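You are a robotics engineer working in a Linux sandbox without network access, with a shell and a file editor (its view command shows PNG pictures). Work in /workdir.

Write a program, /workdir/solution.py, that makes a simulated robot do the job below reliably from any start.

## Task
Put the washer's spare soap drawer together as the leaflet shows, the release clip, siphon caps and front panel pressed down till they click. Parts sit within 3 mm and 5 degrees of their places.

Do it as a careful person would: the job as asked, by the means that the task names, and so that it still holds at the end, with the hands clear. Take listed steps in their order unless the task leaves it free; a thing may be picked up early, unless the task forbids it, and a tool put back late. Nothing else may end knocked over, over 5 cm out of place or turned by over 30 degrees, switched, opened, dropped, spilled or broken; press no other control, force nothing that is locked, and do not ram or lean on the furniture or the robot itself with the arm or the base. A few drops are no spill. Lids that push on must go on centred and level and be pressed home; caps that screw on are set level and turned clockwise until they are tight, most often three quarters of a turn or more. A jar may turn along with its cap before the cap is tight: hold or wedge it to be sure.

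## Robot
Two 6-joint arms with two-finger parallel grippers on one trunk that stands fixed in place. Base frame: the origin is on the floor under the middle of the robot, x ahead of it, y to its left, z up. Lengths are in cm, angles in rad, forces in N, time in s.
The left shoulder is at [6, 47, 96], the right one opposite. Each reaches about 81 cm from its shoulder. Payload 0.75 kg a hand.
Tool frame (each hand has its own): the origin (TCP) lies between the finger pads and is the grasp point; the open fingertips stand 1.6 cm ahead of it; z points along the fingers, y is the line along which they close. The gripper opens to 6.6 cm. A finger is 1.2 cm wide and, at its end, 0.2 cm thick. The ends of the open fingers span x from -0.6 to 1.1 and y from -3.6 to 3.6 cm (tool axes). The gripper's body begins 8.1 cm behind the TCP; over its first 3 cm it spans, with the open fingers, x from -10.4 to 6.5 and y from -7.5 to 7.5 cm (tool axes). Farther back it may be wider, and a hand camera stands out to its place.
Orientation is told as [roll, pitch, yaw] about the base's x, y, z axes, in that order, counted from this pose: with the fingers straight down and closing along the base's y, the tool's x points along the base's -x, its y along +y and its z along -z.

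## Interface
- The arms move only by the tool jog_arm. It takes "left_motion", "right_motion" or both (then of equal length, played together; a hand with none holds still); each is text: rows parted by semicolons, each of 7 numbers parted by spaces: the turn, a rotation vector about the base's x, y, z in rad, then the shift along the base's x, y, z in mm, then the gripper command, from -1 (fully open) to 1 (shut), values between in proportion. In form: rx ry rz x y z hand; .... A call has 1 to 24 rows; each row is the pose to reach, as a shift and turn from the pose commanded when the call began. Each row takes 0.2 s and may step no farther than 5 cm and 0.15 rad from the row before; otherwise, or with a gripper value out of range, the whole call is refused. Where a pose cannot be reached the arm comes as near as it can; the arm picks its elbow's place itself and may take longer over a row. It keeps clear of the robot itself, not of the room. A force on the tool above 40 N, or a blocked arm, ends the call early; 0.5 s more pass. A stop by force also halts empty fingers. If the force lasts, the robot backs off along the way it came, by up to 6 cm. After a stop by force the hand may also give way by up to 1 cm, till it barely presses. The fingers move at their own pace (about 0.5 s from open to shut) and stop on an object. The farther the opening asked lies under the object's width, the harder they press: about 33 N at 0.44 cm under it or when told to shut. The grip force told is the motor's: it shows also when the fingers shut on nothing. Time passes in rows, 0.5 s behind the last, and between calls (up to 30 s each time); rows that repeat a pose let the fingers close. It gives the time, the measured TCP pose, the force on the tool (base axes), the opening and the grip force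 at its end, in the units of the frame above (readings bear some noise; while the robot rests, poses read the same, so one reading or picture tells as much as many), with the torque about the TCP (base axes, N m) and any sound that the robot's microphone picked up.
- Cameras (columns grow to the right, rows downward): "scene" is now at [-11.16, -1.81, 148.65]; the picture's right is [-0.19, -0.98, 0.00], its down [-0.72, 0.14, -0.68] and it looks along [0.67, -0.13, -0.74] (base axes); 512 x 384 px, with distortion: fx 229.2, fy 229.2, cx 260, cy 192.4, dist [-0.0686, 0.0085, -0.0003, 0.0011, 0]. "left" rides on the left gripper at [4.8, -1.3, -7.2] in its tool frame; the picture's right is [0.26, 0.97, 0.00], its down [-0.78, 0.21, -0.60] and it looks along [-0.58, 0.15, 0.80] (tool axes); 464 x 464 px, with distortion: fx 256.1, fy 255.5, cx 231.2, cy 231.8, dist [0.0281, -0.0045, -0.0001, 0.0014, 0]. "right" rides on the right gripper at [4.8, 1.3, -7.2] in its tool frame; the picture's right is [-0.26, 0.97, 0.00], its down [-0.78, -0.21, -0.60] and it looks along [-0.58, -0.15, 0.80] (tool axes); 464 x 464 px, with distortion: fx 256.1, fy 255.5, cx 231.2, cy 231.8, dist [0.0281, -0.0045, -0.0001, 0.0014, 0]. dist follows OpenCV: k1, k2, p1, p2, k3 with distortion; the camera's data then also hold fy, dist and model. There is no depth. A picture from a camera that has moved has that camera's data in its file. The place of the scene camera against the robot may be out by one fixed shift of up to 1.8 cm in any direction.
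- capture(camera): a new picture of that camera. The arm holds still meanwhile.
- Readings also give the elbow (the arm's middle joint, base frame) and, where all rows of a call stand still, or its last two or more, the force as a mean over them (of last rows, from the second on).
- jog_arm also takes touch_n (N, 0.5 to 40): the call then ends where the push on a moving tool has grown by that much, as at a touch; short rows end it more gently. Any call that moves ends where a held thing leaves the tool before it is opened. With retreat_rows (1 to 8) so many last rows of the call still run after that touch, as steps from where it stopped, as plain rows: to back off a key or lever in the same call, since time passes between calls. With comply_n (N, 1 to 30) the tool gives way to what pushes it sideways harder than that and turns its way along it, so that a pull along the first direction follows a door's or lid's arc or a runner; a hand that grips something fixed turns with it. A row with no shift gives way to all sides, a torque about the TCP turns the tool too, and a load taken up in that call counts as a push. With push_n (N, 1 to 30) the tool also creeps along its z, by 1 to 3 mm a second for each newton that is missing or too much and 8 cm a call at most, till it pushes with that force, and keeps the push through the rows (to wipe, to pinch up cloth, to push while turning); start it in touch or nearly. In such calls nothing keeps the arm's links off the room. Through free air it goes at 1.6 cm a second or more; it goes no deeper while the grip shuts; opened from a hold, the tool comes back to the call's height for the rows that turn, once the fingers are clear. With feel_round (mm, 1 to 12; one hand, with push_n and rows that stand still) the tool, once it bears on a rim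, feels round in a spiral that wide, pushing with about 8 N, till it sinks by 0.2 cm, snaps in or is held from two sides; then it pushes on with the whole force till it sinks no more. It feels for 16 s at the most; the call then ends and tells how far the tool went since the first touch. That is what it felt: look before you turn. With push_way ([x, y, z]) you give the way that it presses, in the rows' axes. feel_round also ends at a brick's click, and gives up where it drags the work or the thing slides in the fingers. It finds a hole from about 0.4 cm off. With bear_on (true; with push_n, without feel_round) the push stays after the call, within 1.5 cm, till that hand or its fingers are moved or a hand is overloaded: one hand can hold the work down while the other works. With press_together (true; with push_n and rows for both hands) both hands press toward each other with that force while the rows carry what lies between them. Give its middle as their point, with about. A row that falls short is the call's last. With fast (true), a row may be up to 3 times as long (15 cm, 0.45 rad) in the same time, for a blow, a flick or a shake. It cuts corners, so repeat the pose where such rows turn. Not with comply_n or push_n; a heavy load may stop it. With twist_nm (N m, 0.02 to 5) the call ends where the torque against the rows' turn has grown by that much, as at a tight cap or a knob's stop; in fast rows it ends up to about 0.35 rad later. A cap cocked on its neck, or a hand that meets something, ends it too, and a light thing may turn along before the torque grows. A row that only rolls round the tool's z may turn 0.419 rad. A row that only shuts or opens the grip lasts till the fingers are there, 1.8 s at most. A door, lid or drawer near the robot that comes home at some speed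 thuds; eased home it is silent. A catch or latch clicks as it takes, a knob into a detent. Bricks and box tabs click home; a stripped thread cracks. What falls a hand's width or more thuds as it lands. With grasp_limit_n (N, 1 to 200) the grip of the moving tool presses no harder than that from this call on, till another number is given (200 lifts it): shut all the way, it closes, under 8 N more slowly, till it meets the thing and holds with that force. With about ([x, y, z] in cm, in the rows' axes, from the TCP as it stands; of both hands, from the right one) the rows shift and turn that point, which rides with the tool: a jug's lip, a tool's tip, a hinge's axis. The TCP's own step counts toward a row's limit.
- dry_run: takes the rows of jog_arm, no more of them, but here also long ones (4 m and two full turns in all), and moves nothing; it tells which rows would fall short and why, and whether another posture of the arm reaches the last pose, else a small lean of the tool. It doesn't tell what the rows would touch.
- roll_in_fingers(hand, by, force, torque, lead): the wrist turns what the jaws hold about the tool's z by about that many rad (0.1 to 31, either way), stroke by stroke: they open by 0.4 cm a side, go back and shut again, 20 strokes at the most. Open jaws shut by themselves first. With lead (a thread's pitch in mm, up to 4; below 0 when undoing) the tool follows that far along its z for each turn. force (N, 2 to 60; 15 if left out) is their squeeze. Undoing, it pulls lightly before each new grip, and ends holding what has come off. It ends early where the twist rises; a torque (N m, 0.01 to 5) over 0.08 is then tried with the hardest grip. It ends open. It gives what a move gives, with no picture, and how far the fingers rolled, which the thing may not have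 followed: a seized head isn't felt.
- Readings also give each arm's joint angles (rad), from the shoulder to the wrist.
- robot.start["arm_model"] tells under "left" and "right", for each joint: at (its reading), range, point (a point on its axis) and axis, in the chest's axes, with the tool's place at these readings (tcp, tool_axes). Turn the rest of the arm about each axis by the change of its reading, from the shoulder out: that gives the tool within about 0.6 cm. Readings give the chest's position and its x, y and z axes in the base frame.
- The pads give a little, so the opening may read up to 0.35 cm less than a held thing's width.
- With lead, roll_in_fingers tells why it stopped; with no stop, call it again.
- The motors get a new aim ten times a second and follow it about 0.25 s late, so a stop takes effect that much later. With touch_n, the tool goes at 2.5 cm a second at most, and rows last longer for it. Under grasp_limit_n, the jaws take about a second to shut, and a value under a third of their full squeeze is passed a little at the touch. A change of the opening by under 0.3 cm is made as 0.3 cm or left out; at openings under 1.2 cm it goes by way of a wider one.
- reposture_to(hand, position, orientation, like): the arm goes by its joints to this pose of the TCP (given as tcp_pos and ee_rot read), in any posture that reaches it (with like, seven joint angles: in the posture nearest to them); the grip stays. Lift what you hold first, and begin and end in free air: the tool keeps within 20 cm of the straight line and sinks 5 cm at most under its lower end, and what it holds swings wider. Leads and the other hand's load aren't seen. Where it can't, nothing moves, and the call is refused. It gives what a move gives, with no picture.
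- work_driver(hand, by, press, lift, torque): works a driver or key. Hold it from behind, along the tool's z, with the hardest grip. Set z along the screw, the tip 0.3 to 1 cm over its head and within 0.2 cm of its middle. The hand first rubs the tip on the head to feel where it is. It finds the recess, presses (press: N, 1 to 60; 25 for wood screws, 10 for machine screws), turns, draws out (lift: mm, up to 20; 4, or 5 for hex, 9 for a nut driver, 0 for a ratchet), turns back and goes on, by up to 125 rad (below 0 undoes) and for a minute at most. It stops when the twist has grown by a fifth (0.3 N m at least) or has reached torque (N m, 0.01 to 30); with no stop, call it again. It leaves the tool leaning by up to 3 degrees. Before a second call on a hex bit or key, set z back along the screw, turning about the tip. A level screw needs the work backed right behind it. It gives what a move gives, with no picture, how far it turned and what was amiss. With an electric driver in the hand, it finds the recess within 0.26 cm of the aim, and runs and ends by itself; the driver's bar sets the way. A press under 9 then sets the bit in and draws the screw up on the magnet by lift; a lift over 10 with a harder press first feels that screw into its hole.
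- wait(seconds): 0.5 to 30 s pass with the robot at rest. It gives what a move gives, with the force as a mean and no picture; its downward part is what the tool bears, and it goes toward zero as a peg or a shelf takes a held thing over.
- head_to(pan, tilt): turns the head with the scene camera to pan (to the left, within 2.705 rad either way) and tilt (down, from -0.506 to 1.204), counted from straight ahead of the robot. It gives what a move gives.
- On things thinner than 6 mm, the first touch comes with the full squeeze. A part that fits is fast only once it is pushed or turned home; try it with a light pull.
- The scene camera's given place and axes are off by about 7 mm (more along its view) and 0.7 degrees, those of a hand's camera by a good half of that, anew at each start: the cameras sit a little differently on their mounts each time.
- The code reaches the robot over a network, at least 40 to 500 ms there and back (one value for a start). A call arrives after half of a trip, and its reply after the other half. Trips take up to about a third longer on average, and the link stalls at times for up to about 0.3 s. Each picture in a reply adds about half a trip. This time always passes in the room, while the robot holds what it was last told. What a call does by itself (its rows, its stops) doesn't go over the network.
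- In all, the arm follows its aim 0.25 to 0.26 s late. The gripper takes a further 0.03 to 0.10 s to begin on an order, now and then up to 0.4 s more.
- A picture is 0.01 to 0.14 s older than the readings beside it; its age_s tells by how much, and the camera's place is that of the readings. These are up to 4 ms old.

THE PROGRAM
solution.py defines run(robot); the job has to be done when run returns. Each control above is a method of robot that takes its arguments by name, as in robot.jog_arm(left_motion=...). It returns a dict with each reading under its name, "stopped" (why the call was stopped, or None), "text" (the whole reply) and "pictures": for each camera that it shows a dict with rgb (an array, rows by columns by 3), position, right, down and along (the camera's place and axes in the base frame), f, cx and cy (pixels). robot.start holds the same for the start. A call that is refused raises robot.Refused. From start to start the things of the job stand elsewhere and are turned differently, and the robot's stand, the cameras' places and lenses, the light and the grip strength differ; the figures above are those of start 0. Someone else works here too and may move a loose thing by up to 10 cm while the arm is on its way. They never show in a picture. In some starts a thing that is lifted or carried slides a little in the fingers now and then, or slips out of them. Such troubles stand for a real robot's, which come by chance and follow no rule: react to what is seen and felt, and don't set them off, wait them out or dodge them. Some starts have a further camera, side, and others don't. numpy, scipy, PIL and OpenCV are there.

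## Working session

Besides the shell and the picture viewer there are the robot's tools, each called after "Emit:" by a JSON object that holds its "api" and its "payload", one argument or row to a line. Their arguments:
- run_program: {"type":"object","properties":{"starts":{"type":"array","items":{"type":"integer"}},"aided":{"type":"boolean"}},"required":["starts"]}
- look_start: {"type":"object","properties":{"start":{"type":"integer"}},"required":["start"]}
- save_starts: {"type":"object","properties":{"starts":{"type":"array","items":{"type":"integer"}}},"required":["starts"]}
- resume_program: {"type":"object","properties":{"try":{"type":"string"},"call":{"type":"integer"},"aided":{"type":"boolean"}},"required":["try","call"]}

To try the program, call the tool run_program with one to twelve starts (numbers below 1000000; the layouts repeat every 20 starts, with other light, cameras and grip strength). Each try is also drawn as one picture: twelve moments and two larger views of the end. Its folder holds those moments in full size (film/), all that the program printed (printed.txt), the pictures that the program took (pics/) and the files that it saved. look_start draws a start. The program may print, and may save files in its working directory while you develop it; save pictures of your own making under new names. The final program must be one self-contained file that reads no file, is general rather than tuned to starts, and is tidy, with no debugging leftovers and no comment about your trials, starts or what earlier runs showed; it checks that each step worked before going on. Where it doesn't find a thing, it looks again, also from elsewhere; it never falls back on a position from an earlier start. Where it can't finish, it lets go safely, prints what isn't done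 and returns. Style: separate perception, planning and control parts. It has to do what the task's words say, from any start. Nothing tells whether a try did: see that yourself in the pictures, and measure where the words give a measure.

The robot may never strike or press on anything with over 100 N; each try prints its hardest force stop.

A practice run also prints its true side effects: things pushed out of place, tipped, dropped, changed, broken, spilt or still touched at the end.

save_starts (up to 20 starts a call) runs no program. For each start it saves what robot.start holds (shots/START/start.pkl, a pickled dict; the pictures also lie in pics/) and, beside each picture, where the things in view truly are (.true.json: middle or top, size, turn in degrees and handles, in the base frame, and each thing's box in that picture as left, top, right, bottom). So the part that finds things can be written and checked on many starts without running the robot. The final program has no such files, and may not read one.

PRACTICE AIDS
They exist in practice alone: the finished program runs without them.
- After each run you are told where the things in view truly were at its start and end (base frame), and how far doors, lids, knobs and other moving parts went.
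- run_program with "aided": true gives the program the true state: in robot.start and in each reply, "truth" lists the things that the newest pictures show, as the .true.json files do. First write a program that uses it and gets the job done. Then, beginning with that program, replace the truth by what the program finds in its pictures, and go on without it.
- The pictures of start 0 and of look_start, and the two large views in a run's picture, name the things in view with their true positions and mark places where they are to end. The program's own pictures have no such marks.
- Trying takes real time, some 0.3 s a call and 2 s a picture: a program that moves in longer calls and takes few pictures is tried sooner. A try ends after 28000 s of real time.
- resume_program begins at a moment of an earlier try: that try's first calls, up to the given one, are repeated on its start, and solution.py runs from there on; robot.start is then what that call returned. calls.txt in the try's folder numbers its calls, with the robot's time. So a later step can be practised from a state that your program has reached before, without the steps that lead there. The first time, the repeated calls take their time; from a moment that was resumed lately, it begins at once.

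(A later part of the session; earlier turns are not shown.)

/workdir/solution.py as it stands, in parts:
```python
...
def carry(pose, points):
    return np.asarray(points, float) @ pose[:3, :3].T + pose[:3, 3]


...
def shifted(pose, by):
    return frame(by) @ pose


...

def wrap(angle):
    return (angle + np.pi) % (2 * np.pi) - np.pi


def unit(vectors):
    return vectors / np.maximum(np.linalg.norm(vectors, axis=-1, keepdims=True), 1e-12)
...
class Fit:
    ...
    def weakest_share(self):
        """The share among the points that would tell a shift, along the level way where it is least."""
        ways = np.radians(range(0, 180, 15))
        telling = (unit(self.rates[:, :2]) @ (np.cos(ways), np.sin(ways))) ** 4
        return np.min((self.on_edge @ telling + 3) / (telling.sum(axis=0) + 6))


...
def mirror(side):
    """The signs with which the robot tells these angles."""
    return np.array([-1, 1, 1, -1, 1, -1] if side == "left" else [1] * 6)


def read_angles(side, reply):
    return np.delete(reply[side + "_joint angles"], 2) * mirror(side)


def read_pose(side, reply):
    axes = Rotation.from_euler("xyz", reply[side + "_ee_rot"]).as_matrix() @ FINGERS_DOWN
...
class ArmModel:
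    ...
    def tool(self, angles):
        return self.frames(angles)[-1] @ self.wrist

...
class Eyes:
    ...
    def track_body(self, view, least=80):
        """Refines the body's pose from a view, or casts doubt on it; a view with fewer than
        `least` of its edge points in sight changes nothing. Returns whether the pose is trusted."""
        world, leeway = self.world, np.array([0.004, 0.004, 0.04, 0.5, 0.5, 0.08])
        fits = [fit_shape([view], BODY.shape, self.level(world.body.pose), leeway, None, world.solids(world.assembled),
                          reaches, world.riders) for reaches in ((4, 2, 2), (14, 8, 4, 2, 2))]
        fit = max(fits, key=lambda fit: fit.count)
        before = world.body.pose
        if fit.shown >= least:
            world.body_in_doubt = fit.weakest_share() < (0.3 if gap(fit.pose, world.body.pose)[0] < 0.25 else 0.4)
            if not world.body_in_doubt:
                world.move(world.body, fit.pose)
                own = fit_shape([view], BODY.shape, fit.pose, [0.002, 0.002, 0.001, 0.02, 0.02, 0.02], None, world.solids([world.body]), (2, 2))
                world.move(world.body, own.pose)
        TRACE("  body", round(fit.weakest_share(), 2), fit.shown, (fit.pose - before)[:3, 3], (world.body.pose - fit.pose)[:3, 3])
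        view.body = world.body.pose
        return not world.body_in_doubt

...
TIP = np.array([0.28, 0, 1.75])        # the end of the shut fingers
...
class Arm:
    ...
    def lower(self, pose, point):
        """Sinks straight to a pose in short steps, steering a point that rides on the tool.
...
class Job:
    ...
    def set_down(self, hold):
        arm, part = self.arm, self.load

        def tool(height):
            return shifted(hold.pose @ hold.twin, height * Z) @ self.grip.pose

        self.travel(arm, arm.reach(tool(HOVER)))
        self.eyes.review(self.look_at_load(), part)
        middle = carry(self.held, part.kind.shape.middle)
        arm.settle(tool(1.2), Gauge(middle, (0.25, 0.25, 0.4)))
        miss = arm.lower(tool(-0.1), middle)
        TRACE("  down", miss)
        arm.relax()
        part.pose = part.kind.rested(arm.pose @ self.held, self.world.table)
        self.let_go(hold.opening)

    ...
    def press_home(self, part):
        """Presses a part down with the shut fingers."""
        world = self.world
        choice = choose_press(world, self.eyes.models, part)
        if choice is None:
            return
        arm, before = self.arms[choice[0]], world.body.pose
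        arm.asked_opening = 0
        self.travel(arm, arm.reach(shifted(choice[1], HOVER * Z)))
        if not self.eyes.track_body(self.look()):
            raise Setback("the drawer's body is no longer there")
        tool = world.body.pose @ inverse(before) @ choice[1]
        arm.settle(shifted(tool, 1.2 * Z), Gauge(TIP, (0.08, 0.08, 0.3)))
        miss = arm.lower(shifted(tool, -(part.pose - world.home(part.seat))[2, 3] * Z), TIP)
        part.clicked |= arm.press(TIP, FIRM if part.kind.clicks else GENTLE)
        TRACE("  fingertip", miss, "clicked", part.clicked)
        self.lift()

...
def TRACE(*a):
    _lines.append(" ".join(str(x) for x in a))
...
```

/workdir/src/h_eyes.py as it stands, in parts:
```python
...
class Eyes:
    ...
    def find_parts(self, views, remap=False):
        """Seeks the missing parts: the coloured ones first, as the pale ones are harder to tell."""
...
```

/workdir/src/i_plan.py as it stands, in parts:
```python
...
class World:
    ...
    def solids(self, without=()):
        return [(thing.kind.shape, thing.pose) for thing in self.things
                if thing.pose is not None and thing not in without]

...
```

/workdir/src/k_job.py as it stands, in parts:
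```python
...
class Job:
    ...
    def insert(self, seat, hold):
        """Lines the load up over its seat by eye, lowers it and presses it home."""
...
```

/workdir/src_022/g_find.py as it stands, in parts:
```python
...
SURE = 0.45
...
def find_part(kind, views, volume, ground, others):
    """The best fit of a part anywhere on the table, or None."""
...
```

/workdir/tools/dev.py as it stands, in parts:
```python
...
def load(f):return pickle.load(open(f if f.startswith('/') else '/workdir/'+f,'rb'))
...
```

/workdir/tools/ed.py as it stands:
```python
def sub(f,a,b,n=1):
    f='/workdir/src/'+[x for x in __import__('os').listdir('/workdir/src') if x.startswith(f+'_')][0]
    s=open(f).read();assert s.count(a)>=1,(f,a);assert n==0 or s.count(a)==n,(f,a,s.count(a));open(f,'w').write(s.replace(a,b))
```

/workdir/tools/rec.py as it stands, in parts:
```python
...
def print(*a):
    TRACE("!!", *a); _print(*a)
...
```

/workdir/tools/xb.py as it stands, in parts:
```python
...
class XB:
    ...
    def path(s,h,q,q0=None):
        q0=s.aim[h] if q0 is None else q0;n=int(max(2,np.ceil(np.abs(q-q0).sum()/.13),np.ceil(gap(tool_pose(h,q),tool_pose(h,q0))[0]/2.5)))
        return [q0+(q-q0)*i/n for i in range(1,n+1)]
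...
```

View /workdir/v/a.png

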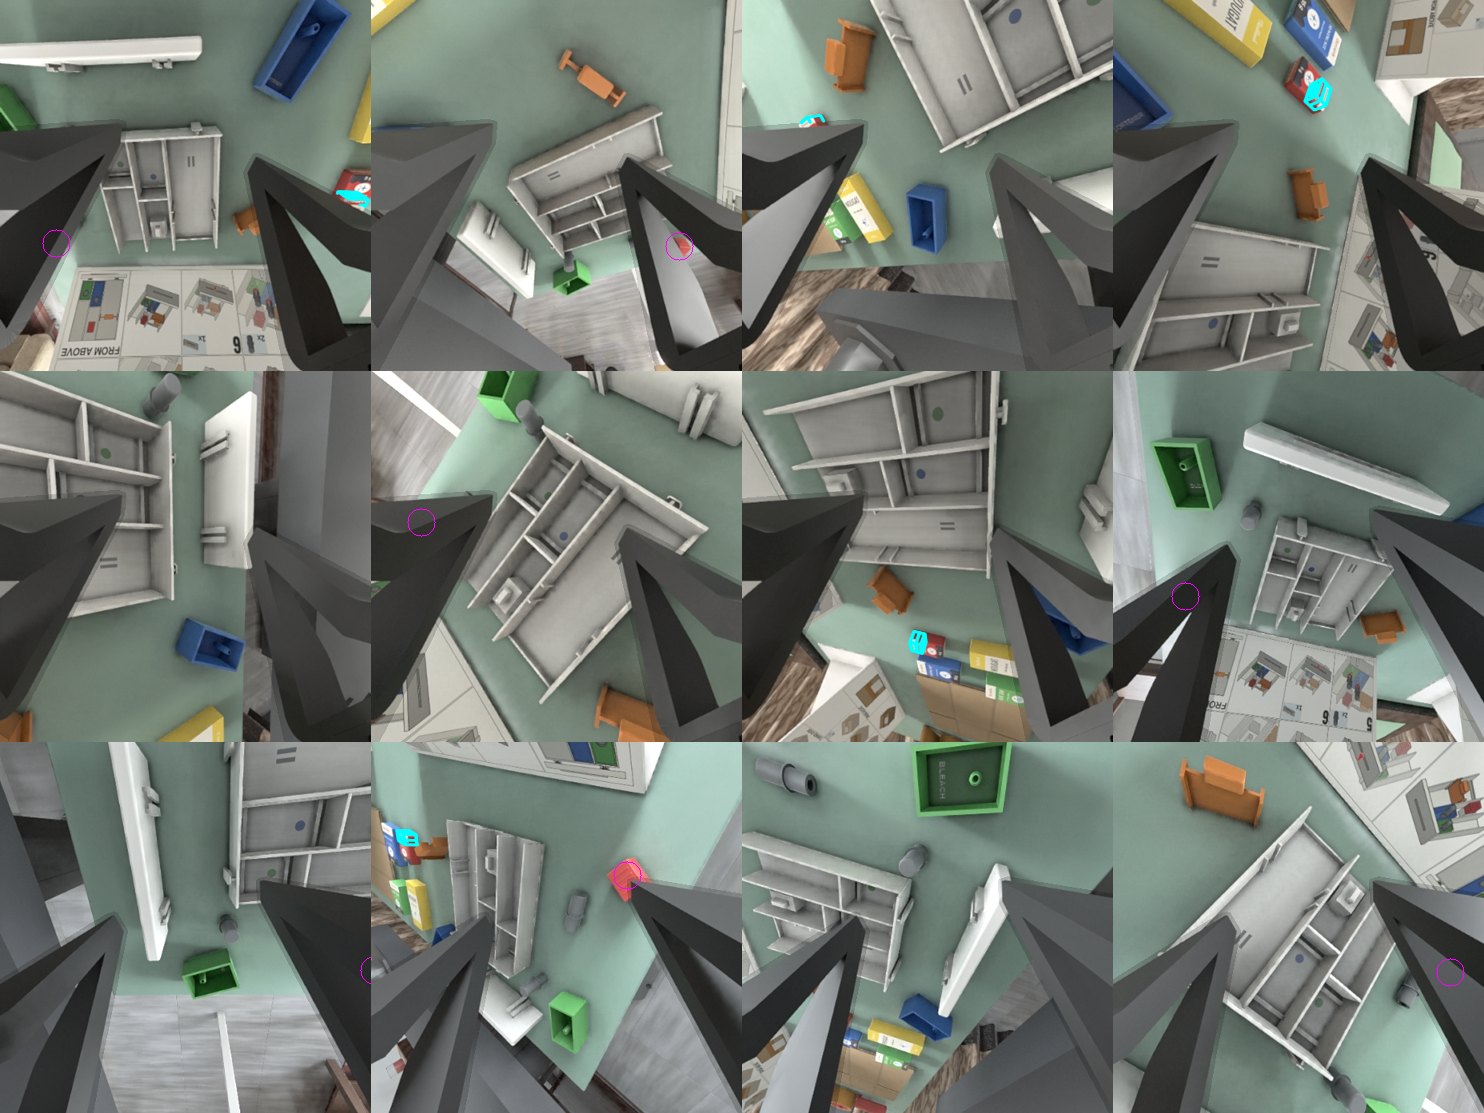

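```bash
cd /workdir && cat > /tmp/u2.py <<'E'
import glob,pickle,re,numpy as np,collections
N={'red':['release clip'],'orange':['liquid detergent gate'],'blue':['softener insert'],'green':['bleach insert'],'pale':['siphon cap','drawer front panel']}
out=collections.defaultdict(list)
for d in sorted(glob.glob('/workdir/runs/02[1-4]_*')):
    try:L=pickle.load(open(d+'/rec.pkl','rb'))
    except Exception:continue
    P=collections.defaultdict(list)
    for n,k,o in L:
        if isinstance(o,dict):
            for t in o.get('truth') or []:P[t['name']].append(t['centre'])
    for l in open(d+'/trace.txt'):
        m=re.match(r'\s+found (\w+) ([\d.]+) ([\d.]+) \[(.*)\]',l)
        if m:
            p=np.array(m[4].split(),float)
            e,name=min((np.linalg.norm((np.array(P[n])-p)[:,:2],axis=1).min() if P[n] else 99,n) for n in N[m[1]])
            out[(name if e<1.2 else m[1],e<1.2)].append((float(m[3]),d.split('/')[-1],p[:2].round()))
for k,v in sorted(out.items()):
    v.sort(key=lambda x:x[0])
    print(k,len(v),[x[0] for x in v[:8]] if k[1] else [(x[0],x[1][9:],tuple(x[2])) for x in v[::-1] if '120' not in x[1]][:10])
E
python3 /tmp/u2.py; sed -n '150,400p' runs/024_start120/trace.txt | grep -v "^#" | cut -c1-150 | tail -42
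```

```text
('bleach insert', np.True_) 47 [0.72, 0.75, 0.76, 0.78, 0.8, 0.81, 0.81, 0.82]
('drawer front panel', np.True_) 58 [0.81, 0.82, 0.83, 0.84, 0.86, 0.86, 0.86, 0.87]
('liquid detergent gate', np.True_) 62 [0.29, 0.3, 0.31, 0.33, 0.33, 0.33, 0.33, 0.33]
('orange', np.False_) 44 [(0.25, '66', (np.float64(53.0), np.float64(23.0))), (0.25, '66', (np.float64(53.0), np.float64(23.0))), (0.25, '66', (np.float64(53.0), np.float64(23.0))), (0.25, '66', (np.float64(53.0), np.float64(23.0))), (0.25, '66', (np.float64(51.0), np.float64(22.0))), (0.23, '66', (np.float64(52.0), np.float64(23.0))), (0.23, '66', (np.float64(49.0), np.float64(20.0))), (0.23, '66', (np.float64(53.0), np.float64(23.0))), (0.23, '66', (np.float64(53.0), np.float64(23.0))), (0.23, '66', (np.float64(53.0), np.float64(23.0)))]
('red', np.False_) 32 []
('release clip', np.True_) 52 [0.47, 0.49, 0.63, 0.68, 0.68, 0.69, 0.7, 0.7]
('siphon cap', np.True_) 92 [0.6, 0.62, 0.63, 0.63, 0.64, 0.65, 0.65, 0.66]
('softener insert', np.True_) 49 [0.65, 0.67, 0.69, 0.69, 0.75, 0.77, 0.77, 0.8]
search ['release clip'] [54.6  34.2  75.72]
search ['release clip'] [54.6  34.2  75.72]
search ['release clip'] [49.8  29.4  75.72]
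  found red 0.34 0.47 [50.5  35.83 74.92]
search ['release clip'] [57.8  29.4  75.72]
  found red 0.44 0.57 [49.57 36.46 74.89]
!! release clip: no hand gets at the release clip
search ['release clip'] [53.   34.2  75.72]
search ['release clip'] [53.   34.2  75.72]
search ['release clip'] [53.   34.2  75.72]
  found red 0.37 0.5 [49.55 36.46 74.89]
!! release clip: no hand gets at the release clip
search ['release clip'] [53.   34.2  75.72]
search ['release clip'] [53.   34.2  75.72]
search ['release clip'] [45.   35.8  75.72]
  found red 0.34 0.5 [50.58 35.85 74.97]
release clip [('l', 10, 2.2), ('l', 10, 2.2), ('l', 50, 3.2), ('l', 40, 3.2)] t 523.6
  confirm 0.26 0.41 412 [0.03 0.1  0.01]
!! release clip: the release clip is no longer there
search ['release clip'] [53.   34.2  75.72]
search ['release clip'] [54.6  34.2  75.72]
search ['release clip'] [53.   32.6  75.72]
  found red 0.41 0.57 [50.47 34.54 74.89]
release clip [('l', 0, 3.2), ('l', 0, 3.2), ('l', 50, 3.2), ('l', 40, 3.2)] t 548.2
  confirm 0.32 0.48 358 [-0.08  0.04  0.01]
   settle 1 0.9
    [ 0.07 -0.01  3.19] 0 [-0.1  0.3  3.8]
    [0.04 0.02 2.74] 0.05 [1.1 0.2 2.9]
    [-0.03 -0.    2.1 ] 0 [ 0.2 -0.3  3.1]
    [0.03 0.02 1.8 ] 0.2 [-1.2  0.6  7.8]
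    [0.08 0.01 1.79] 0.69 [-5.3  0.9 15.2]
  grasp [0.08 0.01 1.79] opening 4.22 3.2
!! release clip: the release clip is not in the fingers
search ['release clip'] [53.   32.6  75.72]
search ['release clip'] [53.   32.6  75.72]
search ['release clip'] [48.2  27.8  75.72]
  found red 0.34 0.49 [50.49 35.91 74.84]
release clip [('l', 10, 2.4), ('l', 10, 2.4), ('l', 30, 2.4), ('l', 30, 2.4)] t 582.8
  confirm 0.19 0.34 413 [ 0.17 -0.05 -0.01]
!! release clip: the release clip is no longer there
!! Stopping: the release clip could not be put in. Not done: release clip, softener insert, bleach insert, softener's siphon cap, bleach's siphon cap,
!! calls 214 pics 73 cpu 141
```

```bash
cd /workdir && cat src/j*.py; grep -h "confirm" runs/02[2-4]_*/trace.txt | awk '{print $3}' | sort -n | uniq -c | awk '{printf "%s(%s) ",$2,$1}'
```

```text
# ======================================================================================
# Control: one arm with soft, sticky joints
# ======================================================================================

SAG = np.array([0, 22, 6, 0, 1, 0]) * 1e-3           # where joints come to rest beyond their aim,
DRAG = np.array([2, 15, 6, 4, 3, 3]) * 1e-3          # and how far they trail it
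STIFFNESS = np.array([150, 280, 260, 40, 115, 20])   # N m per rad
JOINT_ENDS = np.array([3.04, 1.21, 3.09, 3.04, 2.19, 3.04])
BACK_OFF = np.array([12, -45, -25, 30, 40, 25]) * 1e-3


class Stopped(Exception):
    """A move ended early, or was refused."""


class Link:
    """The robot, its latest reply, and the clicks it has heard."""

    def __init__(self, robot):
        self.robot, self.reply, self.clicks = robot, robot.start, 0

    def call(self, name, **arguments):
        try:
            reply = getattr(self.robot, name)(**arguments)
        except self.robot.Refused as refusal:
            raise Stopped(str(refusal)) from None
        self.clicks += any(sound in str(reply.get("heard")) for sound in ("snap", "click"))
        if "left_tcp_pos" in reply:
            self.reply = reply
        return reply


class Gauge:
    """Judges a pose of the tool by how far points that ride on it miss their places.
    play: the miss that is allowed along each of the axes."""

    def __init__(self, points, play, axes=np.eye(3)):
        self.points, self.scale = np.reshape(points, (-1, 3)), axes / play

    def misfit(self, pose, goal):
        return np.linalg.norm(carry(pose - goal, self.points) @ self.scale, axis=1).max()


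class Arm:
    def __init__(self, link, side, model):
        self.link, self.side, self.model = link, side, model
        self.aim = self.angles
        self.adrift = True                  # whether the aim is only roughly known
        self.ways = np.ones(6)              # the way each joint last moved
        self.asked_opening = WIDEST

    @property
    def angles(self):
        return joint_angles(self.side, read_pose(self.side, self.link.reply))

    @property
    def pose(self):
        return self.model.tool(self.angles)

    @property
    def opening(self):
        return self.link.reply[self.side + "_width"]

    @property
    def force(self):
        return np.array(self.link.reply[self.side + "_ft_force"])

    def reach(self, pose):
        angles = self.model.angles(pose)
        if not np.isfinite(angles).all():
            raise Stopped("a pose lies out of the arm's reach")
        return angles

    def play(self, aims):
        """Sends joint aims, one for each row or more where the step is long."""
        grip = np.clip(1 - 2 * self.asked_opening / WIDEST, -1, 1)
        steps = [self.aim]
        for aim in aims:
            length, angle = gap(tool_pose(self.side, steps[-1]), tool_pose(self.side, aim))
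            steps += list(np.linspace(steps[-1], aim, 2 + int(max(length / 4, angle / 0.135)))[1:])
        for first in range(1, len(steps), 24):
            origin = tool_pose(self.side, self.aim)
            poses = [tool_pose(self.side, aim) for aim in steps[first:first + 24]]
            rows = [(*turn_of(pose @ inverse(origin)), *(10 * (pose - origin)[:3, 3]), grip) for pose in poses]
            motion = "; ".join(" ".join(f"{value:.5f}" for value in row) for row in rows)
            reply = self.link.call("jog_arm", **{self.side + "_motion": motion})
            self.aim = steps[first + len(rows) - 1]
            self.adrift |= "out of reach" in reply["text"]
            if reply["stopped"]:
                self.aim, self.adrift = self.angles, True
                raise Stopped(reply["stopped"])

    def follow(self, path, pace=2.5):
        """Goes along joint angles at up to `pace` cm a row, easing in and out, with the aim
        set off so that sag and friction cancel."""
        path = np.array(path)
        poses = [tool_pose(self.side, angles) for angles in path]
        lengths = [np.hypot(*(np.array(gap(a, b)) * (1, 20))) + 1e-6 for a, b in zip(poses, poses[1:])]
        marks = np.r_[0, np.cumsum(lengths)]
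        speeds = np.minimum(1, np.arange(1, int(marks[-1] / pace) + 3) / 3)
        speeds = np.r_[np.minimum(speeds, speeds[::-1]), 0.1]
        places = np.cumsum(speeds) / speeds.sum() * marks[-1]
        rows = np.column_stack([np.interp(places, marks, joint) for joint in path.T])
        aims, turned_at = [], path[0]
        for angles in rows:
            moved = angles - turned_at
            self.ways = np.where(np.abs(moved) > 0.003, np.sign(moved), self.ways)
            turned_at = np.where(moved * self.ways > 0, angles, turned_at)
            aims.append(angles - SAG + DRAG * self.ways)
        self.play(aims)

    def slide(self, pose, pace=1.2):
        """Goes in a straight line, as far as the arm reaches."""
        start = self.pose
        path = self.model.angles(np.array([between(start, pose, share) for share in np.linspace(0, 1, 9)]))
        path = list(itertools.takewhile(lambda angles: np.all(np.abs(angles - path[0]) < 1.5), path))
        self.follow(path + path[-1:], pace)

    def anchor(self, angles):
        """Makes the aim known again, by a move to angles that are close by."""
        aim = angles - SAG
        pose = tool_pose(self.side, aim)
        orientation = Rotation.from_matrix(pose[:3, :3] @ FINGERS_DOWN).as_euler("xyz")
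        like = np.insert(aim * mirror(self.side), 2, 0)
        with contextlib.suppress(Stopped):
            self.link.call("reposture_to", hand=self.side, position=pose[:3, 3].tolist(),
                           orientation=orientation.tolist(), like=like.tolist())
            self.aim, self.adrift = aim, False

    def settle(self, pose, gauge):
        """Brings the tool to a pose, as closely as the gauge asks. Small steps stick, so each
        try backs all joints off and eases them in again."""
        goal = self.reach(pose)
        moves = jacobian(self.model.frames(goal), carry(pose, gauge.points.mean(axis=0)))[3:5]
        signs = np.array([(a, 1, b, c, d, 1) for a, b, c, d in itertools.product(BOTH, repeat=4) if b > 0 or a > 0])
        back_off = min(signs * BACK_OFF, key=lambda off: np.linalg.norm(moves @ (off * (1, 0.35, 1, 1, 1, 1))) + 10 * off[2])
        self.ways = -np.sign(back_off)
        aim = goal - SAG + DRAG * self.ways * (1, 1, 0.3, 0.7, 0.5, 0.5)
        for attempt in range(14):
            self.play([aim + share * back_off for share in (0.6, 1, 1, 0.5, 0.2, 0.07, 0, 0)])
            if gauge.misfit(self.pose, pose) < 1 + 0.1 * max(0, attempt - 5):
                break
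            aim = aim - (self.angles - goal) * max(0.2, 1 / (attempt + 1.4))
        TRACE("   settle", attempt + 1, round(gauge.misfit(self.pose, pose), 1))

    def shift(self, by):
        """Moves the aim by a short way, keeping what it is set off by."""
        step = self.reach(shifted(self.pose, by)) - self.angles
        self.play([self.aim + 0.6 * step, self.aim + step])

    def lower(self, pose, point):
        """Sinks straight to a pose in short steps, steering a point that rides on the tool.
        Ends early where the tool is held up. Returns the miss."""
        target, lag = carry(pose, point), 0.0
        for _ in range(30):
            miss = carry(self.pose, point) - target
            if miss[2] < 0.08 or lag > 0.55:
                break
            step = np.clip(miss[2], 0.12, 0.5)
            aside = 0.4 * miss[:2] * (np.linalg.norm(miss[:2]) > 0.06)
            self.shift((*-aside, -step))
            lag = max(0, lag + step - miss[2] + (carry(self.pose, point) - target)[2])
            TRACE("   ", carry(self.pose, point) - target, round(lag, 2), self.force)
        return miss

    def rise(self, height):
        self.slide(shifted(self.pose, height * Z))

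    def press(self, point, forces):
        """Presses straight down at a point that rides on the tool, with each force in turn till
        something clicks, and eases off. The joints are aimed past where they stand by as much
        as they give under that force. Returns whether a click was heard."""
        frames = self.model.frames(self.angles)
        give = -jacobian(frames, carry(frames[-1], point))[5] / 100 / STIFFNESS
        rest, clicks = self.angles - SAG + DRAG * (0, 1, 0, 0, 0, 0), self.link.clicks
        with contextlib.suppress(Stopped):
            for force in forces:
                aim = np.minimum(rest + force * give, JOINT_ENDS)
                self.play([(self.aim + aim) / 2, aim, aim])
                TRACE("  press", force, carry(self.pose, point) - carry(frames[-1] @ self.model.wrist, point), self.force, aim[1].round(3))
                if self.link.clicks > clicks:
                    break
        self.relax()
        return self.link.clicks > clicks

    def relax(self):
        """Aims at where the arm stands, so that it bears on nothing."""
        aim = self.angles - SAG + DRAG * (0, 0.3, 0, 0, 0, 0)
        self.play([(self.aim + aim) / 2, aim])

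    def set_opening(self, opening):
        self.asked_opening = opening
        self.play([self.aim])
0.01(1) 0.02(1) 0.03(1) 0.05(1) 0.07(1) 0.09(1) 0.34(1) 0.41(1) 0.48(1) 0.63(1) 0.67(2) 0.69(3) 0.7(3) 0.71(2) 0.72(1) 0.73(5) 0.74(1) 0.75(4) 0.76(4) 0.77(3) 0.78(5) 0.79(6) 0.8(11) 0.81(8) 0.82(8) 0.83(5) 0.84(8) 0.85(8) 0.86(11) 0.87(9) 0.88(10) 0.89(13) 0.9(11) 0.91(15) 0.92(6) 0.93(7) 0.94(10) 0.95(7) 0.96(9) 0.97(10) 0.98(19) 0.99(7) 1.0(3) 1.01(7) 1.02(8) 1.03(9) 1.04(8) 1.05(12) 1.06(5) 1.07(5) 1.08(7) 1.09(6) 1.1(4) 1.11(11) 1.12(2) 1.13(2) 1.14(8) 1.15(4) 1.16(2) 1.17(1) 1.19(1) 
```

```bash
cd /workdir && grep -H "found red" runs/02[1-4]_*/trace.txt | grep -v start120 | awk '$5<0.66' ; for f in $(grep -H "found red" runs/02[1-4]_*/trace.txt | grep -v start120 | awk '$5<0.6' | cut -d: -f1 | sort -u); do echo $f; grep -n "found red\|search\|^!!\|^release" $f | head -20; done; grep -h "found pale" runs/02[1-4]_*/trace.txt | awk '$4<0.7{printf "%s/%s ",$3,$4}'; grep -H "found orange" runs/02[2-4]_*/trace.txt | awk '$5<0.7'
```

```text
runs/021_start64/trace.txt:  found red 0.34 0.49 [ 58.96 -22.71  74.83]
runs/023_start104/trace.txt:  found red 0.41 0.63 [ 58.9  -22.81  74.65]
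runs/024_start104/trace.txt:  found red 0.35 0.47 [ 59.73 -22.66  74.83]
runs/021_start64/trace.txt
16:  found red 0.34 0.49 [ 58.96 -22.71  74.83]
62:release clip [('r', 10, 3.2), ('r', 10, 3.2)] t 185.0
105:!! softener insert: the softener insert is no longer there
106:search ['softener insert'] [46.6  13.4  75.82]
108:search ['softener insert'] [46.6  15.   75.82]
110:search ['softener insert'] [46.6  13.4  75.82]
438:!! calls 415 pics 76 cpu 79
runs/024_start104/trace.txt
15:  found red 0.35 0.47 [ 59.73 -22.66  74.83]
21:search ['release clip'] [59.4  27.8  75.64]
23:  found red 0.45 0.68 [ 58.9  -22.8   74.63]
64:release clip [('r', 20, 3.2), ('r', 20, 3.2)] t 196.1
455:!! calls 435 pics 76 cpu 84
0.41/0.62 0.48/0.65 0.46/0.67 0.47/0.66 0.42/0.66 0.52/0.68 0.58/0.69 0.5/0.68 0.5/0.68 0.44/0.63 0.4/0.6 0.51/0.69 0.52/0.66 0.42/0.67 0.4/0.63 0.52/0.68 0.43/0.65 0.47/0.68 0.5/0.69 0.42/0.64 0.47/0.69 0.48/0.68 0.48/0.66 0.54/0.69 runs/023_start110/trace.txt:  found orange 0.42 0.65 [44.67 22.18 76.55]
```

```bash
cd /workdir && python3 - <<'E'
import sys;sys.path.insert(0,'/workdir/tools')
from ed import sub
sub('g','SURE = 0.45\n','SURE, CERTAIN = 0.5, 0.62      # merits of a fit: believed where the part is expected, and believed anywhere\n')
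sub('g','"""How sure a fit is, by edges and by colour; above SURE it is believed."""','"""How sure a fit is, by edges and by colour."""')
sub('g','''def find_part(kind, views, volume, ground, others):
    """The best fit of a part anywhere on the table, or None."""''','''def find_part(kind, views, volume, ground, others, least):
    """The best fit of a part anywhere on the table, or None if its merit is under `least`."""''')
sub('g','> SURE + 0.03 else None','> least else None')
sub('h','def find_parts(self, views, remap=False):','def find_parts(self, views, least, remap):')
sub('h','world.ground, world.solids())\n            if fit:','world.ground, world.solids(), least)\n            if fit:')
sub('h','< 0.7 * SURE','< 0.6 * SURE')
sub('k','self.eyes.find_parts(views, remap=True)','self.eyes.find_parts(views, CERTAIN, remap=True)')
sub('k','''        """Looks, each time where least has been seen, till all parts are found."""
        world, views = self.world, list(views)
        for _ in range(looks):''','''        """Looks, each time where least has been seen, till all parts are found: first round the
        place where one was, then all over the table. A doubtful find counts only after many looks."""
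        world, views = self.world, list(views)
        for number in range(looks):''')
sub('k','missing[0].last_seen)','missing[0].last_seen if number < 6 else None)')
sub('k','self.eyes.find_parts(views, remap)','self.eyes.find_parts(views, np.interp(number, (2, 11), (CERTAIN, SURE)), remap)')
E
cp -r src src_024; cat tools/tr.sh; awk '/^front panel/{f=1} f' runs/024_start135/trace.txt | grep -v "^    \[" | cut -c1-170 | head -90
```

```text
#!/bin/sh
# tr.sh run [from-pattern] : condensed trace
grep -v "^    \[\|held 0\|pic$\|  fits\|  body \|   settle" /workdir/runs/$1/trace.txt | cut -c1-125 | awk -v pat="$2" '$0~pat{p=1} p'
front panel [('l', 35, 1.95), ('l', 60, 1.95), ('l', 0, 1.4), ('l', 0, 1.4)] t 589.9
# 309 pic
  confirm 0.82 1.11 293 [0.   0.06 0.  ]
   settle 1 0.8
  grasp [-0.   -0.   -0.13] opening 1.82 1.95
# 320 pic
  taken 0.76 [ 0.01 -0.01 -0.05]
# 324 pic
  held 0.7 37 37 [-0.02 -0.04 -0.  ] [-0.   -0.13  0.78]
   settle 1 0.7
  down [ 0.17 -0.15  0.17]
front panel [('l', 0, 1.4), ('l', 0, 1.4)] t 634.7
# 337 pic
  confirm 0.78 1.01 379 [-0.04 -0.03 -0.01]
   settle 1 0.7
  grasp [-0.    0.03 -0.07] opening 1.32 1.4
# 348 pic
  taken 0.57 [-0.    0.08 -0.03]
# 350 jog_arm None stopped in row 7 (left hand): the held thing left the tool; the commanded pose is now the measured one False
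!! front panel: stopped in row 7 (left hand): the held thing left the tool; the commanded pose is now the measured one
search ['front panel'] [37.    2.2  75.76]
# 353 pic
search ['front panel'] [37.    3.8  75.76]
# 355 pic
search ['front panel'] [38.6   8.6  75.76]
# 357 pic
  found pale 0.65 0.93 [37.82 -3.64 74.89]
front panel [('r', 46, 1.95), ('r', 50, 1.95), ('l', 0, 1.4), ('l', 0, 1.4)] t 675.3
# 360 pic
  confirm 0.7 0.98 225 [ 0.08 -0.03  0.03]
   settle 2 0.8
  grasp [0.14 0.2  0.13] opening 1.82 1.95
# 374 pic
  taken 0.28 [ 0.49 -0.15 -0.01]
# 376 jog_arm None stopped in row 1 (right hand): the held thing left the tool; the commanded pose is now the measured one False
!! front panel: stopped in row 1 (right hand): the held thing left the tool; the commanded pose is now the measured one
search ['front panel'] [38.6  -2.6  75.76]
# 379 pic
search ['front panel'] [38.6  -2.6  75.76]
# 383 pic
search ['front panel'] [37.   -4.2  75.76]
# 385 pic
  found pale 0.74 1.03 [38.13 -4.09 74.95]
front panel [('r', 45, 1.95), ('r', 50, 1.95), ('l', 0, 1.4), ('l', 0, 1.4)] t 732.9
# 387 pic
  confirm 0.7 0.98 228 [-0.01 -0.02 -0.  ]
   settle 1 0.8
  grasp [-0.15  0.07  0.08] opening 1.79 1.95
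# 397 pic
  taken 0.34 [ 0.1  -0.33 -0.02]
# 401 pic
  SLID 0.39 -3 15 [-0.04  0.09 -0.27] [-1.03 -0.56 -1.7 ]
   settle 1 0.7
  down [0.09 0.08 0.25]
front panel [('l', 0, 1.4), ('l', 0, 1.4)] t 773.3
# 411 pic
  confirm 0.7 0.94 374 [-0.43  0.37 -0.02]
   settle 2 0.8
  grasp [0.09 0.03 0.05] opening 1.32 1.4
# 422 pic
  taken 0.63 [ 0.03 -0.09 -0.02]
# 424 jog_arm None stopped in row 7 (left hand): the held thing left the tool; the commanded pose is now the measured one False
!! front panel: stopped in row 7 (left hand): the held thing left the tool; the commanded pose is now the measured one
search ['front panel'] [40.2  11.8  75.76]
# 427 pic
search ['front panel'] [40.2  11.8  75.76]
# 430 pic
search ['front panel'] [46.6  13.4  75.76]
# 432 pic
  found pale 0.72 1.01 [37.14  5.2  74.9 ]
front panel [('l', 6, 1.95), ('l', 5, 1.95), ('r', 45, 1.95), ('r', 50, 1.95), ('l', 0, 1.4), ('l', 0, 1.4)] t 818.3
# 435 pic
  confirm 0.85 1.14 310 [-0.04  0.08  0.02]
   settle 1 0.5
  grasp [-0.03 -0.02  0.07] opening 1.82 1.95
# 445 pic
  taken 0.78 [-0.07  0.01  0.02]
# 448 pic
  held 0.8 10 11 [ 0.01  0.   -0.01] [ 0.13 -0.02 -0.17]
   settle 1 0.3
  down [ 0.02 -0.09  0.07]
front panel [('r', 45, 1.95), ('r', 50, 1.95), ('l', 0, 1.4), ('l', 0, 1.4)] t 862.0
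# 460 pic
  confirm 0.72 0.99 225 [ 0.05 -0.05 -0.  ]
   settle 1 0.9
  grasp [-0.15 -0.04  0.06] opening 1.79 1.95
# 470 pic
  taken 0.58 [-0.01  0.18 -0.02]
# 474 pic
  SLID 0.59 0 20 [-0.01 -0.   -0.14] [-1.04 -0.23 -0.08]
```

```bash
cd /workdir && cat > /tmp/u3.py <<'E'
import pickle,sys,numpy as np
d,a,b=sys.argv[1],int(sys.argv[2]),int(sys.argv[3])
L=pickle.load(open(f'/workdir/runs/{d}/rec.pkl','rb'))
for i in range(a,b):
    n,k,o=L[i]
    if not isinstance(o,dict):print(i,n,o);continue
    t=[(t['centre'],t['yaw'],t['tilt']) for t in o.get('truth') or [] if 'panel' in t['name']]
    s='left' if 'left_motion' in k else 'right'
    print(i,n,[o.get(s+x) for x in('_tcp_pos','_width','_grasp_force','_ft_force')],o.get('heard'),t if n=='capture' else len(list(k.values())[0].split(';')) if n=='jog_arm' else '')
E
python3 /tmp/u3.py 024_start135 336 354; python3 /tmp/u3.py 024_start135 419 428; for r in runs/02[1-4]_*; do n=$(grep -c "^!!.*left the tool" $r/trace.txt); s=$(grep -c SLID $r/trace.txt); echo -n "$(basename $r | cut -c5-):$n/$s "; done
```

```text
336 jog_arm [[35.67, -0.14, 84.28], 3.81, 0.1, [0.0, -0.9, 2.1]] None 1
337 capture [None, None, None, None] None [([35.6, -0.2, 77.6], -15.0, 0)]
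338 jog_arm [[35.61, -0.04, 83.81], 3.81, 0.0, [-5.6, 9.5, 0.7]] None 8
339 jog_arm [[35.62, -0.12, 83.56], 3.81, 0.1, [0.6, 0.2, 3.1]] None 2
340 jog_arm [[35.64, -0.11, 83.15], 3.81, 0.1, [0.7, -1.6, 3.2]] None 2
341 jog_arm [[35.64, -0.13, 82.63], 3.81, 0.1, [-0.9, 1.5, 2.4]] None 2
342 jog_arm [[35.7, -0.21, 82.13], 3.81, 0.0, [0.3, -0.8, 3.8]] None 2
343 jog_arm [[35.63, -0.13, 81.59], 3.81, 0.0, [1.1, -1.1, 2.3]] None 2
344 jog_arm [[35.6, -0.08, 81.07], 3.81, 0.0, [0.5, -0.1, 2.4]] None 2
345 jog_arm [[35.6, -0.07, 80.64], 3.81, 0.0, [1.5, -1.1, 3.2]] None 2
346 jog_arm [[35.58, -0.07, 80.46], 3.81, 0.1, [-0.2, 0.2, 2.9]] None 2
347 jog_arm [[35.63, -0.03, 80.39], 1.32, 33.0, [-2.8, 3.1, 4.9]] None 1
348 capture [None, None, None, None] None [([35.6, -0.1, 77.6], -15.0, 1)]
349 jog_arm [[35.52, 0.14, 83.5], 1.32, 32.7, [1.5, -2.6, -6.6]] None 5
350 jog_arm [[37.02, 2.89, 84.3], 0.0, 25.0, [-5.2, 8.5, -0.7]] None 24
351 jog_arm [[42.29, 3.92, 88.91], 6.58, 0.0, [1.0, -1.5, -4.4]] None 5
352 reposture_to [[25.69, -38.23, 103.43], 4.17, 0.0, [-0.2, -0.7, -0.1]] None 
353 capture [None, None, None, None] None [([37.3, -3.6, 75.2], 6.0, 95)]
419 jog_arm [[38.13, 3.56, 81.07], 3.78, 0.0, [0.5, 0.6, 2.4]] None 2
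420 jog_arm [[38.15, 3.55, 80.58], 3.78, 0.0, [0.4, 0.2, 1.6]] None 2
421 jog_arm [[38.17, 3.54, 80.55], 1.32, 33.3, [0.1, 1.3, 5.3]] None 1
422 capture [None, None, None, None] None [([37.7, 2.9, 77.6], -132.0, 1)]
423 jog_arm [[38.08, 3.53, 83.74], 1.32, 32.7, [2.1, -1.5, -6.3]] None 5
424 jog_arm [[40.45, 12.38, 89.89], 0.0, 25.7, [-3.3, 3.9, -1.1]] None 14
425 jog_arm [[39.91, 6.22, 88.29], 6.58, 0.1, [-6.3, 6.2, 1.0]] None 5
426 reposture_to [[25.66, -38.37, 103.47], 4.31, 0.0, [1.5, 0.9, 1.1]] None 
427 capture [None, None, None, None] None [([36.6, 5.3, 75.2], -142.0, 95)]
start64:0/3 start65:1/3 start66:1/1 start67:0/1 start69:0/7 start70:0/2 start71:0/1 start72:0/7 start73:0/0 start74:0/1 start76:0/1 start77:1/8 start66:0/2 start69:0/0 start73:0/0 start77:0/1 start80:0/1 start81:0/2 start87:0/1 start88:0/1 start93:0/2 start95:2/4 start98:0/2 start99:0/1 start102:3/1 start103:0/0 start104:0/2 start105:0/0 start106:0/0 start110:0/2 start111:0/2 start112:0/4 start114:0/2 start116:0/0 start117:0/1 start98:0/2 start104:0/1 start114:0/0 start120:0/0 start121:1/1 start127:0/0 start128:0/2 start129:0/0 start133:0/1 start135:3/5 start138:0/2 
```

```bash
cd /workdir && cat > /tmp/u4.py <<'E'
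import pickle,sys,numpy as np,glob
for d in sorted(glob.glob('/workdir/runs/0[12][0-9]_*')):
    try:L=pickle.load(open(d+'/rec.pkl','rb'))
    except Exception:continue
    for i,(n,k,o) in enumerate(L):
        if isinstance(o,dict) and 'left the tool' in str(o.get('stopped')):
            s='left' if 'left_motion' in k else 'right'
            j=i-1
            while j>0 and (not isinstance(L[j][2],dict) or s+'_width' not in L[j][2]):j-=1
            p=L[j][2]
            g=j
            while g>0 and (not isinstance(L[g][2],dict) or L[g][2].get(s+'_grasp_force',99)>5):g-=1
            rows=np.array([r.split() for r in k[s+'_motion'].split(';')],float)
            r=int(o['stopped'].split('row ')[1].split()[0])
            print(d.split('/')[-1],i,'calls since grip',i-g,'row',r,'/',len(rows),'w',p[s+'_width'],'F',p[s+'_grasp_force'],'z',p[s+'_tcp_pos'][2],'t %.1f'%(o['time_s']-p['time_s']),'first rows',np.linalg.norm(rows[:r,:3],axis=1).round(2)[[0,-1]],np.linalg.norm(rows[:r,3:6],axis=1).round(0)[[0,-1]],o.get('heard'))
E
python3 /tmp/u4.py
```

```text
021_start65 305 calls since grip 3 row 5 / 5 w 1.31 F 31.2 z 81.31 t 2.5 first rows [0.03 0.03] [24. 54.] None
021_start66 73 calls since grip 20 row 8 / 8 w 1.29 F 33.0 z 84.61 t 3.0 first rows [0.02 0.  ] [19.  0.] None
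021_start77 151 calls since grip 3 row 5 / 5 w 4.16 F 33.7 z 78.29 t 2.6 first rows [0.01 0.02] [19. 53.] None
022_start95 343 calls since grip 3 row 5 / 7 w 1.82 F 33.1 z 76.81 t 2.2 first rows [0.02 0.04] [19. 70.] None
022_start95 364 calls since grip 3 row 7 / 7 w 1.82 F 33.2 z 76.75 t 2.6 first rows [0.02 0.04] [18. 75.] None
023_start102 317 calls since grip 3 row 5 / 5 w 1.3 F 32.7 z 80.62 t 2.6 first rows [0.04 0.04] [26. 55.] None
023_start102 342 calls since grip 3 row 5 / 5 w 1.33 F 33.3 z 80.4 t 2.7 first rows [0.03 0.04] [20. 53.] None
023_start102 366 calls since grip 3 row 5 / 5 w 1.33 F 33.3 z 80.52 t 2.5 first rows [0.03 0.04] [20. 53.] None
024_start121 471 calls since grip 3 row 5 / 5 w 1.31 F 33.0 z 80.72 t 2.7 first rows [0.04 0.04] [23. 52.] None
024_start135 350 calls since grip 4 row 7 / 24 w 1.32 F 32.7 z 83.5 t 2.6 first rows [0.05 0.74] [10. 40.] None
024_start135 376 calls since grip 1 row 1 / 24 w 0.62 F 0.1 z 80.21 t 1.2 first rows [0.03 0.03] [4. 4.] None
024_start135 424 calls since grip 4 row 7 / 14 w 1.32 F 32.7 z 83.74 t 2.6 first rows [0.03 0.39] [  8. 121.] None
```

```bash
cd /workdir && python3 - <<'E'
import sys;sys.path.insert(0,'/workdir/tools')
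from ed import sub
sub('k','''        miss = arm.lower(tool(-0.1), middle)
        TRACE("  down", miss)''','''        arm.lower(tool(-0.1), middle)
        TRACE("  down", carry(arm.pose - tool(-0.1), middle))''')
sub('k','        miss = arm.lower(shifted(tool, -(part','        arm.lower(shifted(tool, -(part')
sub('k','TRACE("  fingertip", miss, "clicked"','TRACE("  fingertip", carry(arm.pose - tool, TIP), "clicked"')
sub('h','''        before = world.body.pose
        if fit.shown''','''        TRACE("  body", round(fit.weakest_share(), 2), fit.shown, (fit.pose - world.body.pose)[:3, 3])
        if fit.shown''')
sub('h','''        TRACE("  body", round(fit.weakest_share(), 2), fit.shown, (fit.pose - before)[:3, 3], (world.body.pose - fit.pose)[:3, 3])
''','')
sub('j','''    @property
    def force(self):
        return np.array(self.link.reply[self.side + "_ft_force"])

''','')
sub('j','self.force','np.array(self.link.reply[self.side + "_ft_force"])',0)
sub('a','''def wrap(angle):
    return (angle + np.pi) % (2 * np.pi) - np.pi


''','')
sub('f','''def read_angles(side, reply):
    return np.delete(reply[side + "_joint angles"], 2) * mirror(side)


''','')
E
cat > tools/final.py <<'E'
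"""builds the final solution.py (to the given path): the sources without TRACE lines; reports unused names and long lines"""
import glob,re,ast,sys,collections
parts=[open(f).read().strip('\n') for f in sorted(glob.glob('/workdir/src/*.py'))]
text='\n\n\n'.join(parts)+'\n'
text=''.join(l for l in text.splitlines(True) if not l.lstrip().startswith('TRACE('))
assert 'TRACE' not in text
tree=ast.parse(text)
open(sys.argv[1],'w').write(text)
loads=collections.Counter([n.id for n in ast.walk(tree) if isinstance(n,ast.Name) and isinstance(n.ctx,ast.Load)]+[n.attr for n in ast.walk(tree) if isinstance(n,ast.Attribute) and isinstance(n.ctx,ast.Load)])
for n in ast.walk(tree):
    if isinstance(n,(ast.FunctionDef,ast.ClassDef)) and not loads[n.name] and not n.name.startswith('__') and n.name!='run':print('unused def',n.name,n.lineno)
    if isinstance(n,ast.Attribute) and isinstance(n.ctx,ast.Store) and not loads[n.attr]:print('unused attr',n.attr,n.lineno)
    if isinstance(n,ast.FunctionDef):
        used={m.id for m in ast.walk(n) if isinstance(m,ast.Name) and isinstance(m.ctx,ast.Load)}
        for name in {m.id for m in ast.walk(n) if isinstance(m,ast.Name) and isinstance(m.ctx,ast.Store)}|{a.arg for a in n.args.args}:
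            if name not in used and name not in('_','self'):print('unused local',name,'in',n.name)
for n in tree.body:
    if isinstance(n,ast.Assign):
        for m in ast.walk(n):
            if isinstance(m,ast.Name) and isinstance(m.ctx,ast.Store) and not loads[m.id]:print('unused global',m.id)
    if isinstance(n,(ast.Import,ast.ImportFrom)):
        for a in n.names:
            if not loads[a.asname or a.name]:print('unused import',a.name)
L=text.splitlines();print(len(L),'lines; over 120:',sum(len(l)>120 for l in L),'over 130:',sum(len(l)>130 for l in L))
E
python3 tools/final.py /tmp/final.py; awk 'length>120{print FILENAME":"FNR": "$0}' src/*.py | grep -v TRACE | cut -c1-200; head -5 src/a*
```

```text
2267 lines; over 120: 31 over 130: 8
src/c_parts.py:95:     return Kind("orange", Shape(boxes, step=0.15), 2, [0 * X, QUARTER * X, QUARTER * Y, np.pi * X], pinches, [(0, 0, 5.6)])
src/c_parts.py:102:     ribs = [((-0.8, y + side * 0.08, 2.22), (0.8, y + side * 0.08, 2.22)) for y in (-0.9, -0.3, 0.3, 0.9) for side in BOTH]
src/c_parts.py:113:     pinches = [((0, y, z), X, 4.3, cost + 0.1 * abs(y)) for y in (0, 2 - half, half - 2) for z, cost in ((2.6, 0), (3.1, 0.4))]
src/c_parts.py:124:     pinches = [((0, 0, 3.5), X, 1.8, 0), ((0, 0, 3.1), X, 1.8, 0.1), ((0, 0, 3.9), X, 1.8, 0.3), ((0, 0, 0.9), X, 1.8, 2.0)]
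src/c_parts.py:132:         boxes += [(x + side * 0.23, x + side * 0.97, 0.93, 1.2, 0, 4.55), (x + side * 0.69, x + side * 0.97, 0.5, 0.93, 0, 4.55)]
src/d_view.py:139:         result = Fit(about @ turn(change[:3], change[3:]) @ inverse(about) @ start, on_edge, rows[:, 3:], np.concatenate(worth))
src/f_arm.py:100:         arms = {side: ArmModel(side, models[side].mount, errors) for side, errors in zip(SIDES, values[:36].reshape(2, -1))}
src/f_arm.py:107:         return np.ravel([np.r_[cv2.Rodrigues(error[:3, :3])[0][:, 0] / 0.0025, error[:3, 3] / 0.04] for error in errors])
src/f_arm.py:115:             step = np.linalg.solve(slopes.T * weights @ slopes + prior, prior @ (expected - values) - slopes.T @ (weights * now))
src/g_find.py:56:             layers.append(sum(cv2.filter2D(field[..., k], -1, pattern[..., k], borderType=cv2.BORDER_CONSTANT) for k in (0, 1)))
src/g_find.py:141:         covered = np.min([footprint_distance(thing.kind.shape, thing.pose, self.grid[..., :2]) for thing in known], axis=0) < 1.2
src/g_find.py:180:     own, others = (np.pad(part, ((0, 0), (BORDER, BORDER), (BORDER, BORDER))) for part in (own, volume.sum(axis=0) - own))
src/h_eyes.py:146:                 own = fit_shape([view], BODY.shape, fit.pose, [0.002, 0.002, 0.001, 0.02, 0.02, 0.02], None, world.solids([world.body]), (2, 2))
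src/h_eyes.py:156:             if thing is spare or shown < 0.25 * len(thing.kind.shape.points) or np.linalg.norm(thing.middle - view.pose[:3, 3]) > 26:
src/i_plan.py:179: def choose_viewpoint(world, model, points, target, distance, near, unlike, sight, elevations=(0.9, 1.15, 1.4), without=()):
src/i_plan.py:266:         own = min(thing.kind.shape.clearance(carry(inverse(hold.pose @ hold.twin), hand + lift * Z), 1) for lift in (0, 0.7, 1.5))
src/i_plan.py:353:         twin, grasp = np.nonzero((tilt(tools) < 1.15) & (lowest > 0.15) & (slant < 0.15 + (slant.min() if node == 0 else 0)))
src/i_plan.py:361:                 cost = np.where(in_reach(model, tools, HOVER), strain(model.angles(tools)), np.inf) + 0.8 * tilt(tools) ** 2 + 0.4 * own
src/i_plan.py:369:         hold = Hold(SIDES[self.side[entry]], self.grasps[self.grasp[entry]], self.poses[node], self.thing.kind.twins[self.twin[entry]])
src/i_plan.py:454:     costs = np.array([hold.grasp.cost + room_at_seat(functools.partial(clearance_among, solids), 0, hold, seat) for hold in holds])
src/i_plan.py:482:         return self.distance(outline).min() < min(1.8, footprint_distance(self.thing.kind.shape, self.poses[0], outline).min() - 0.1)
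src/i_plan.py:499:             cost = np.where(in_reach(model, tools, HOVER), strain(model.angles(tools)), np.inf).max(axis=0) + 0.8 * tilt(tools[0]) ** 2
src/i_plan.py:500:             options += [(cost[index] + 0.4 * grasps[index].cost, side, index) for index in np.flatnonzero(np.isfinite(cost))]
src/i_plan.py:543:     points = [shape.middle + share * length for share in (-0.3, -0.15, 0, 0.15, 0.3)] + [pinch[0] for pinch in part.kind.pinches]
src/j_control.py:134:         back_off = min(signs * BACK_OFF, key=lambda off: np.linalg.norm(moves @ (off * (1, 0.35, 1, 1, 1, 1))) + 10 * off[2])
src/k_job.py:72:         nearest = sorted(self.arms.values(), key=lambda arm: np.linalg.norm(target - SHOULDER[arm.side]) - 10 * (arm is self.arm))
src/k_job.py:75:             goal = choose_viewpoint(self.world.without([self.load]), arm.model, points, np.array(target, float), distance,
src/k_job.py:76:                                     arm.angles, [view.pose for view in unlike], PAST_THE_LOAD if self.load else Z, **options)
src/k_job.py:98:             for number, (x, y, distance) in enumerate(((-4, 3, 30), (-14, 14, 26), (2, 16, 26), (-14, 2, 26), (0, 0, 22),
src/k_job.py:99:                                                        (-4, 8, 24), (-6, 0, 26), (-4, 6, 28), (-6, 4, 24), (-3, 3, 26))):
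src/k_job.py:327:             new = self.look_at(target, 17, views, elevations=(0.7, 0.95), without=[part, world.body]) if attempt else [self.look()]
import contextlib
import copy
import functools
import itertools
```

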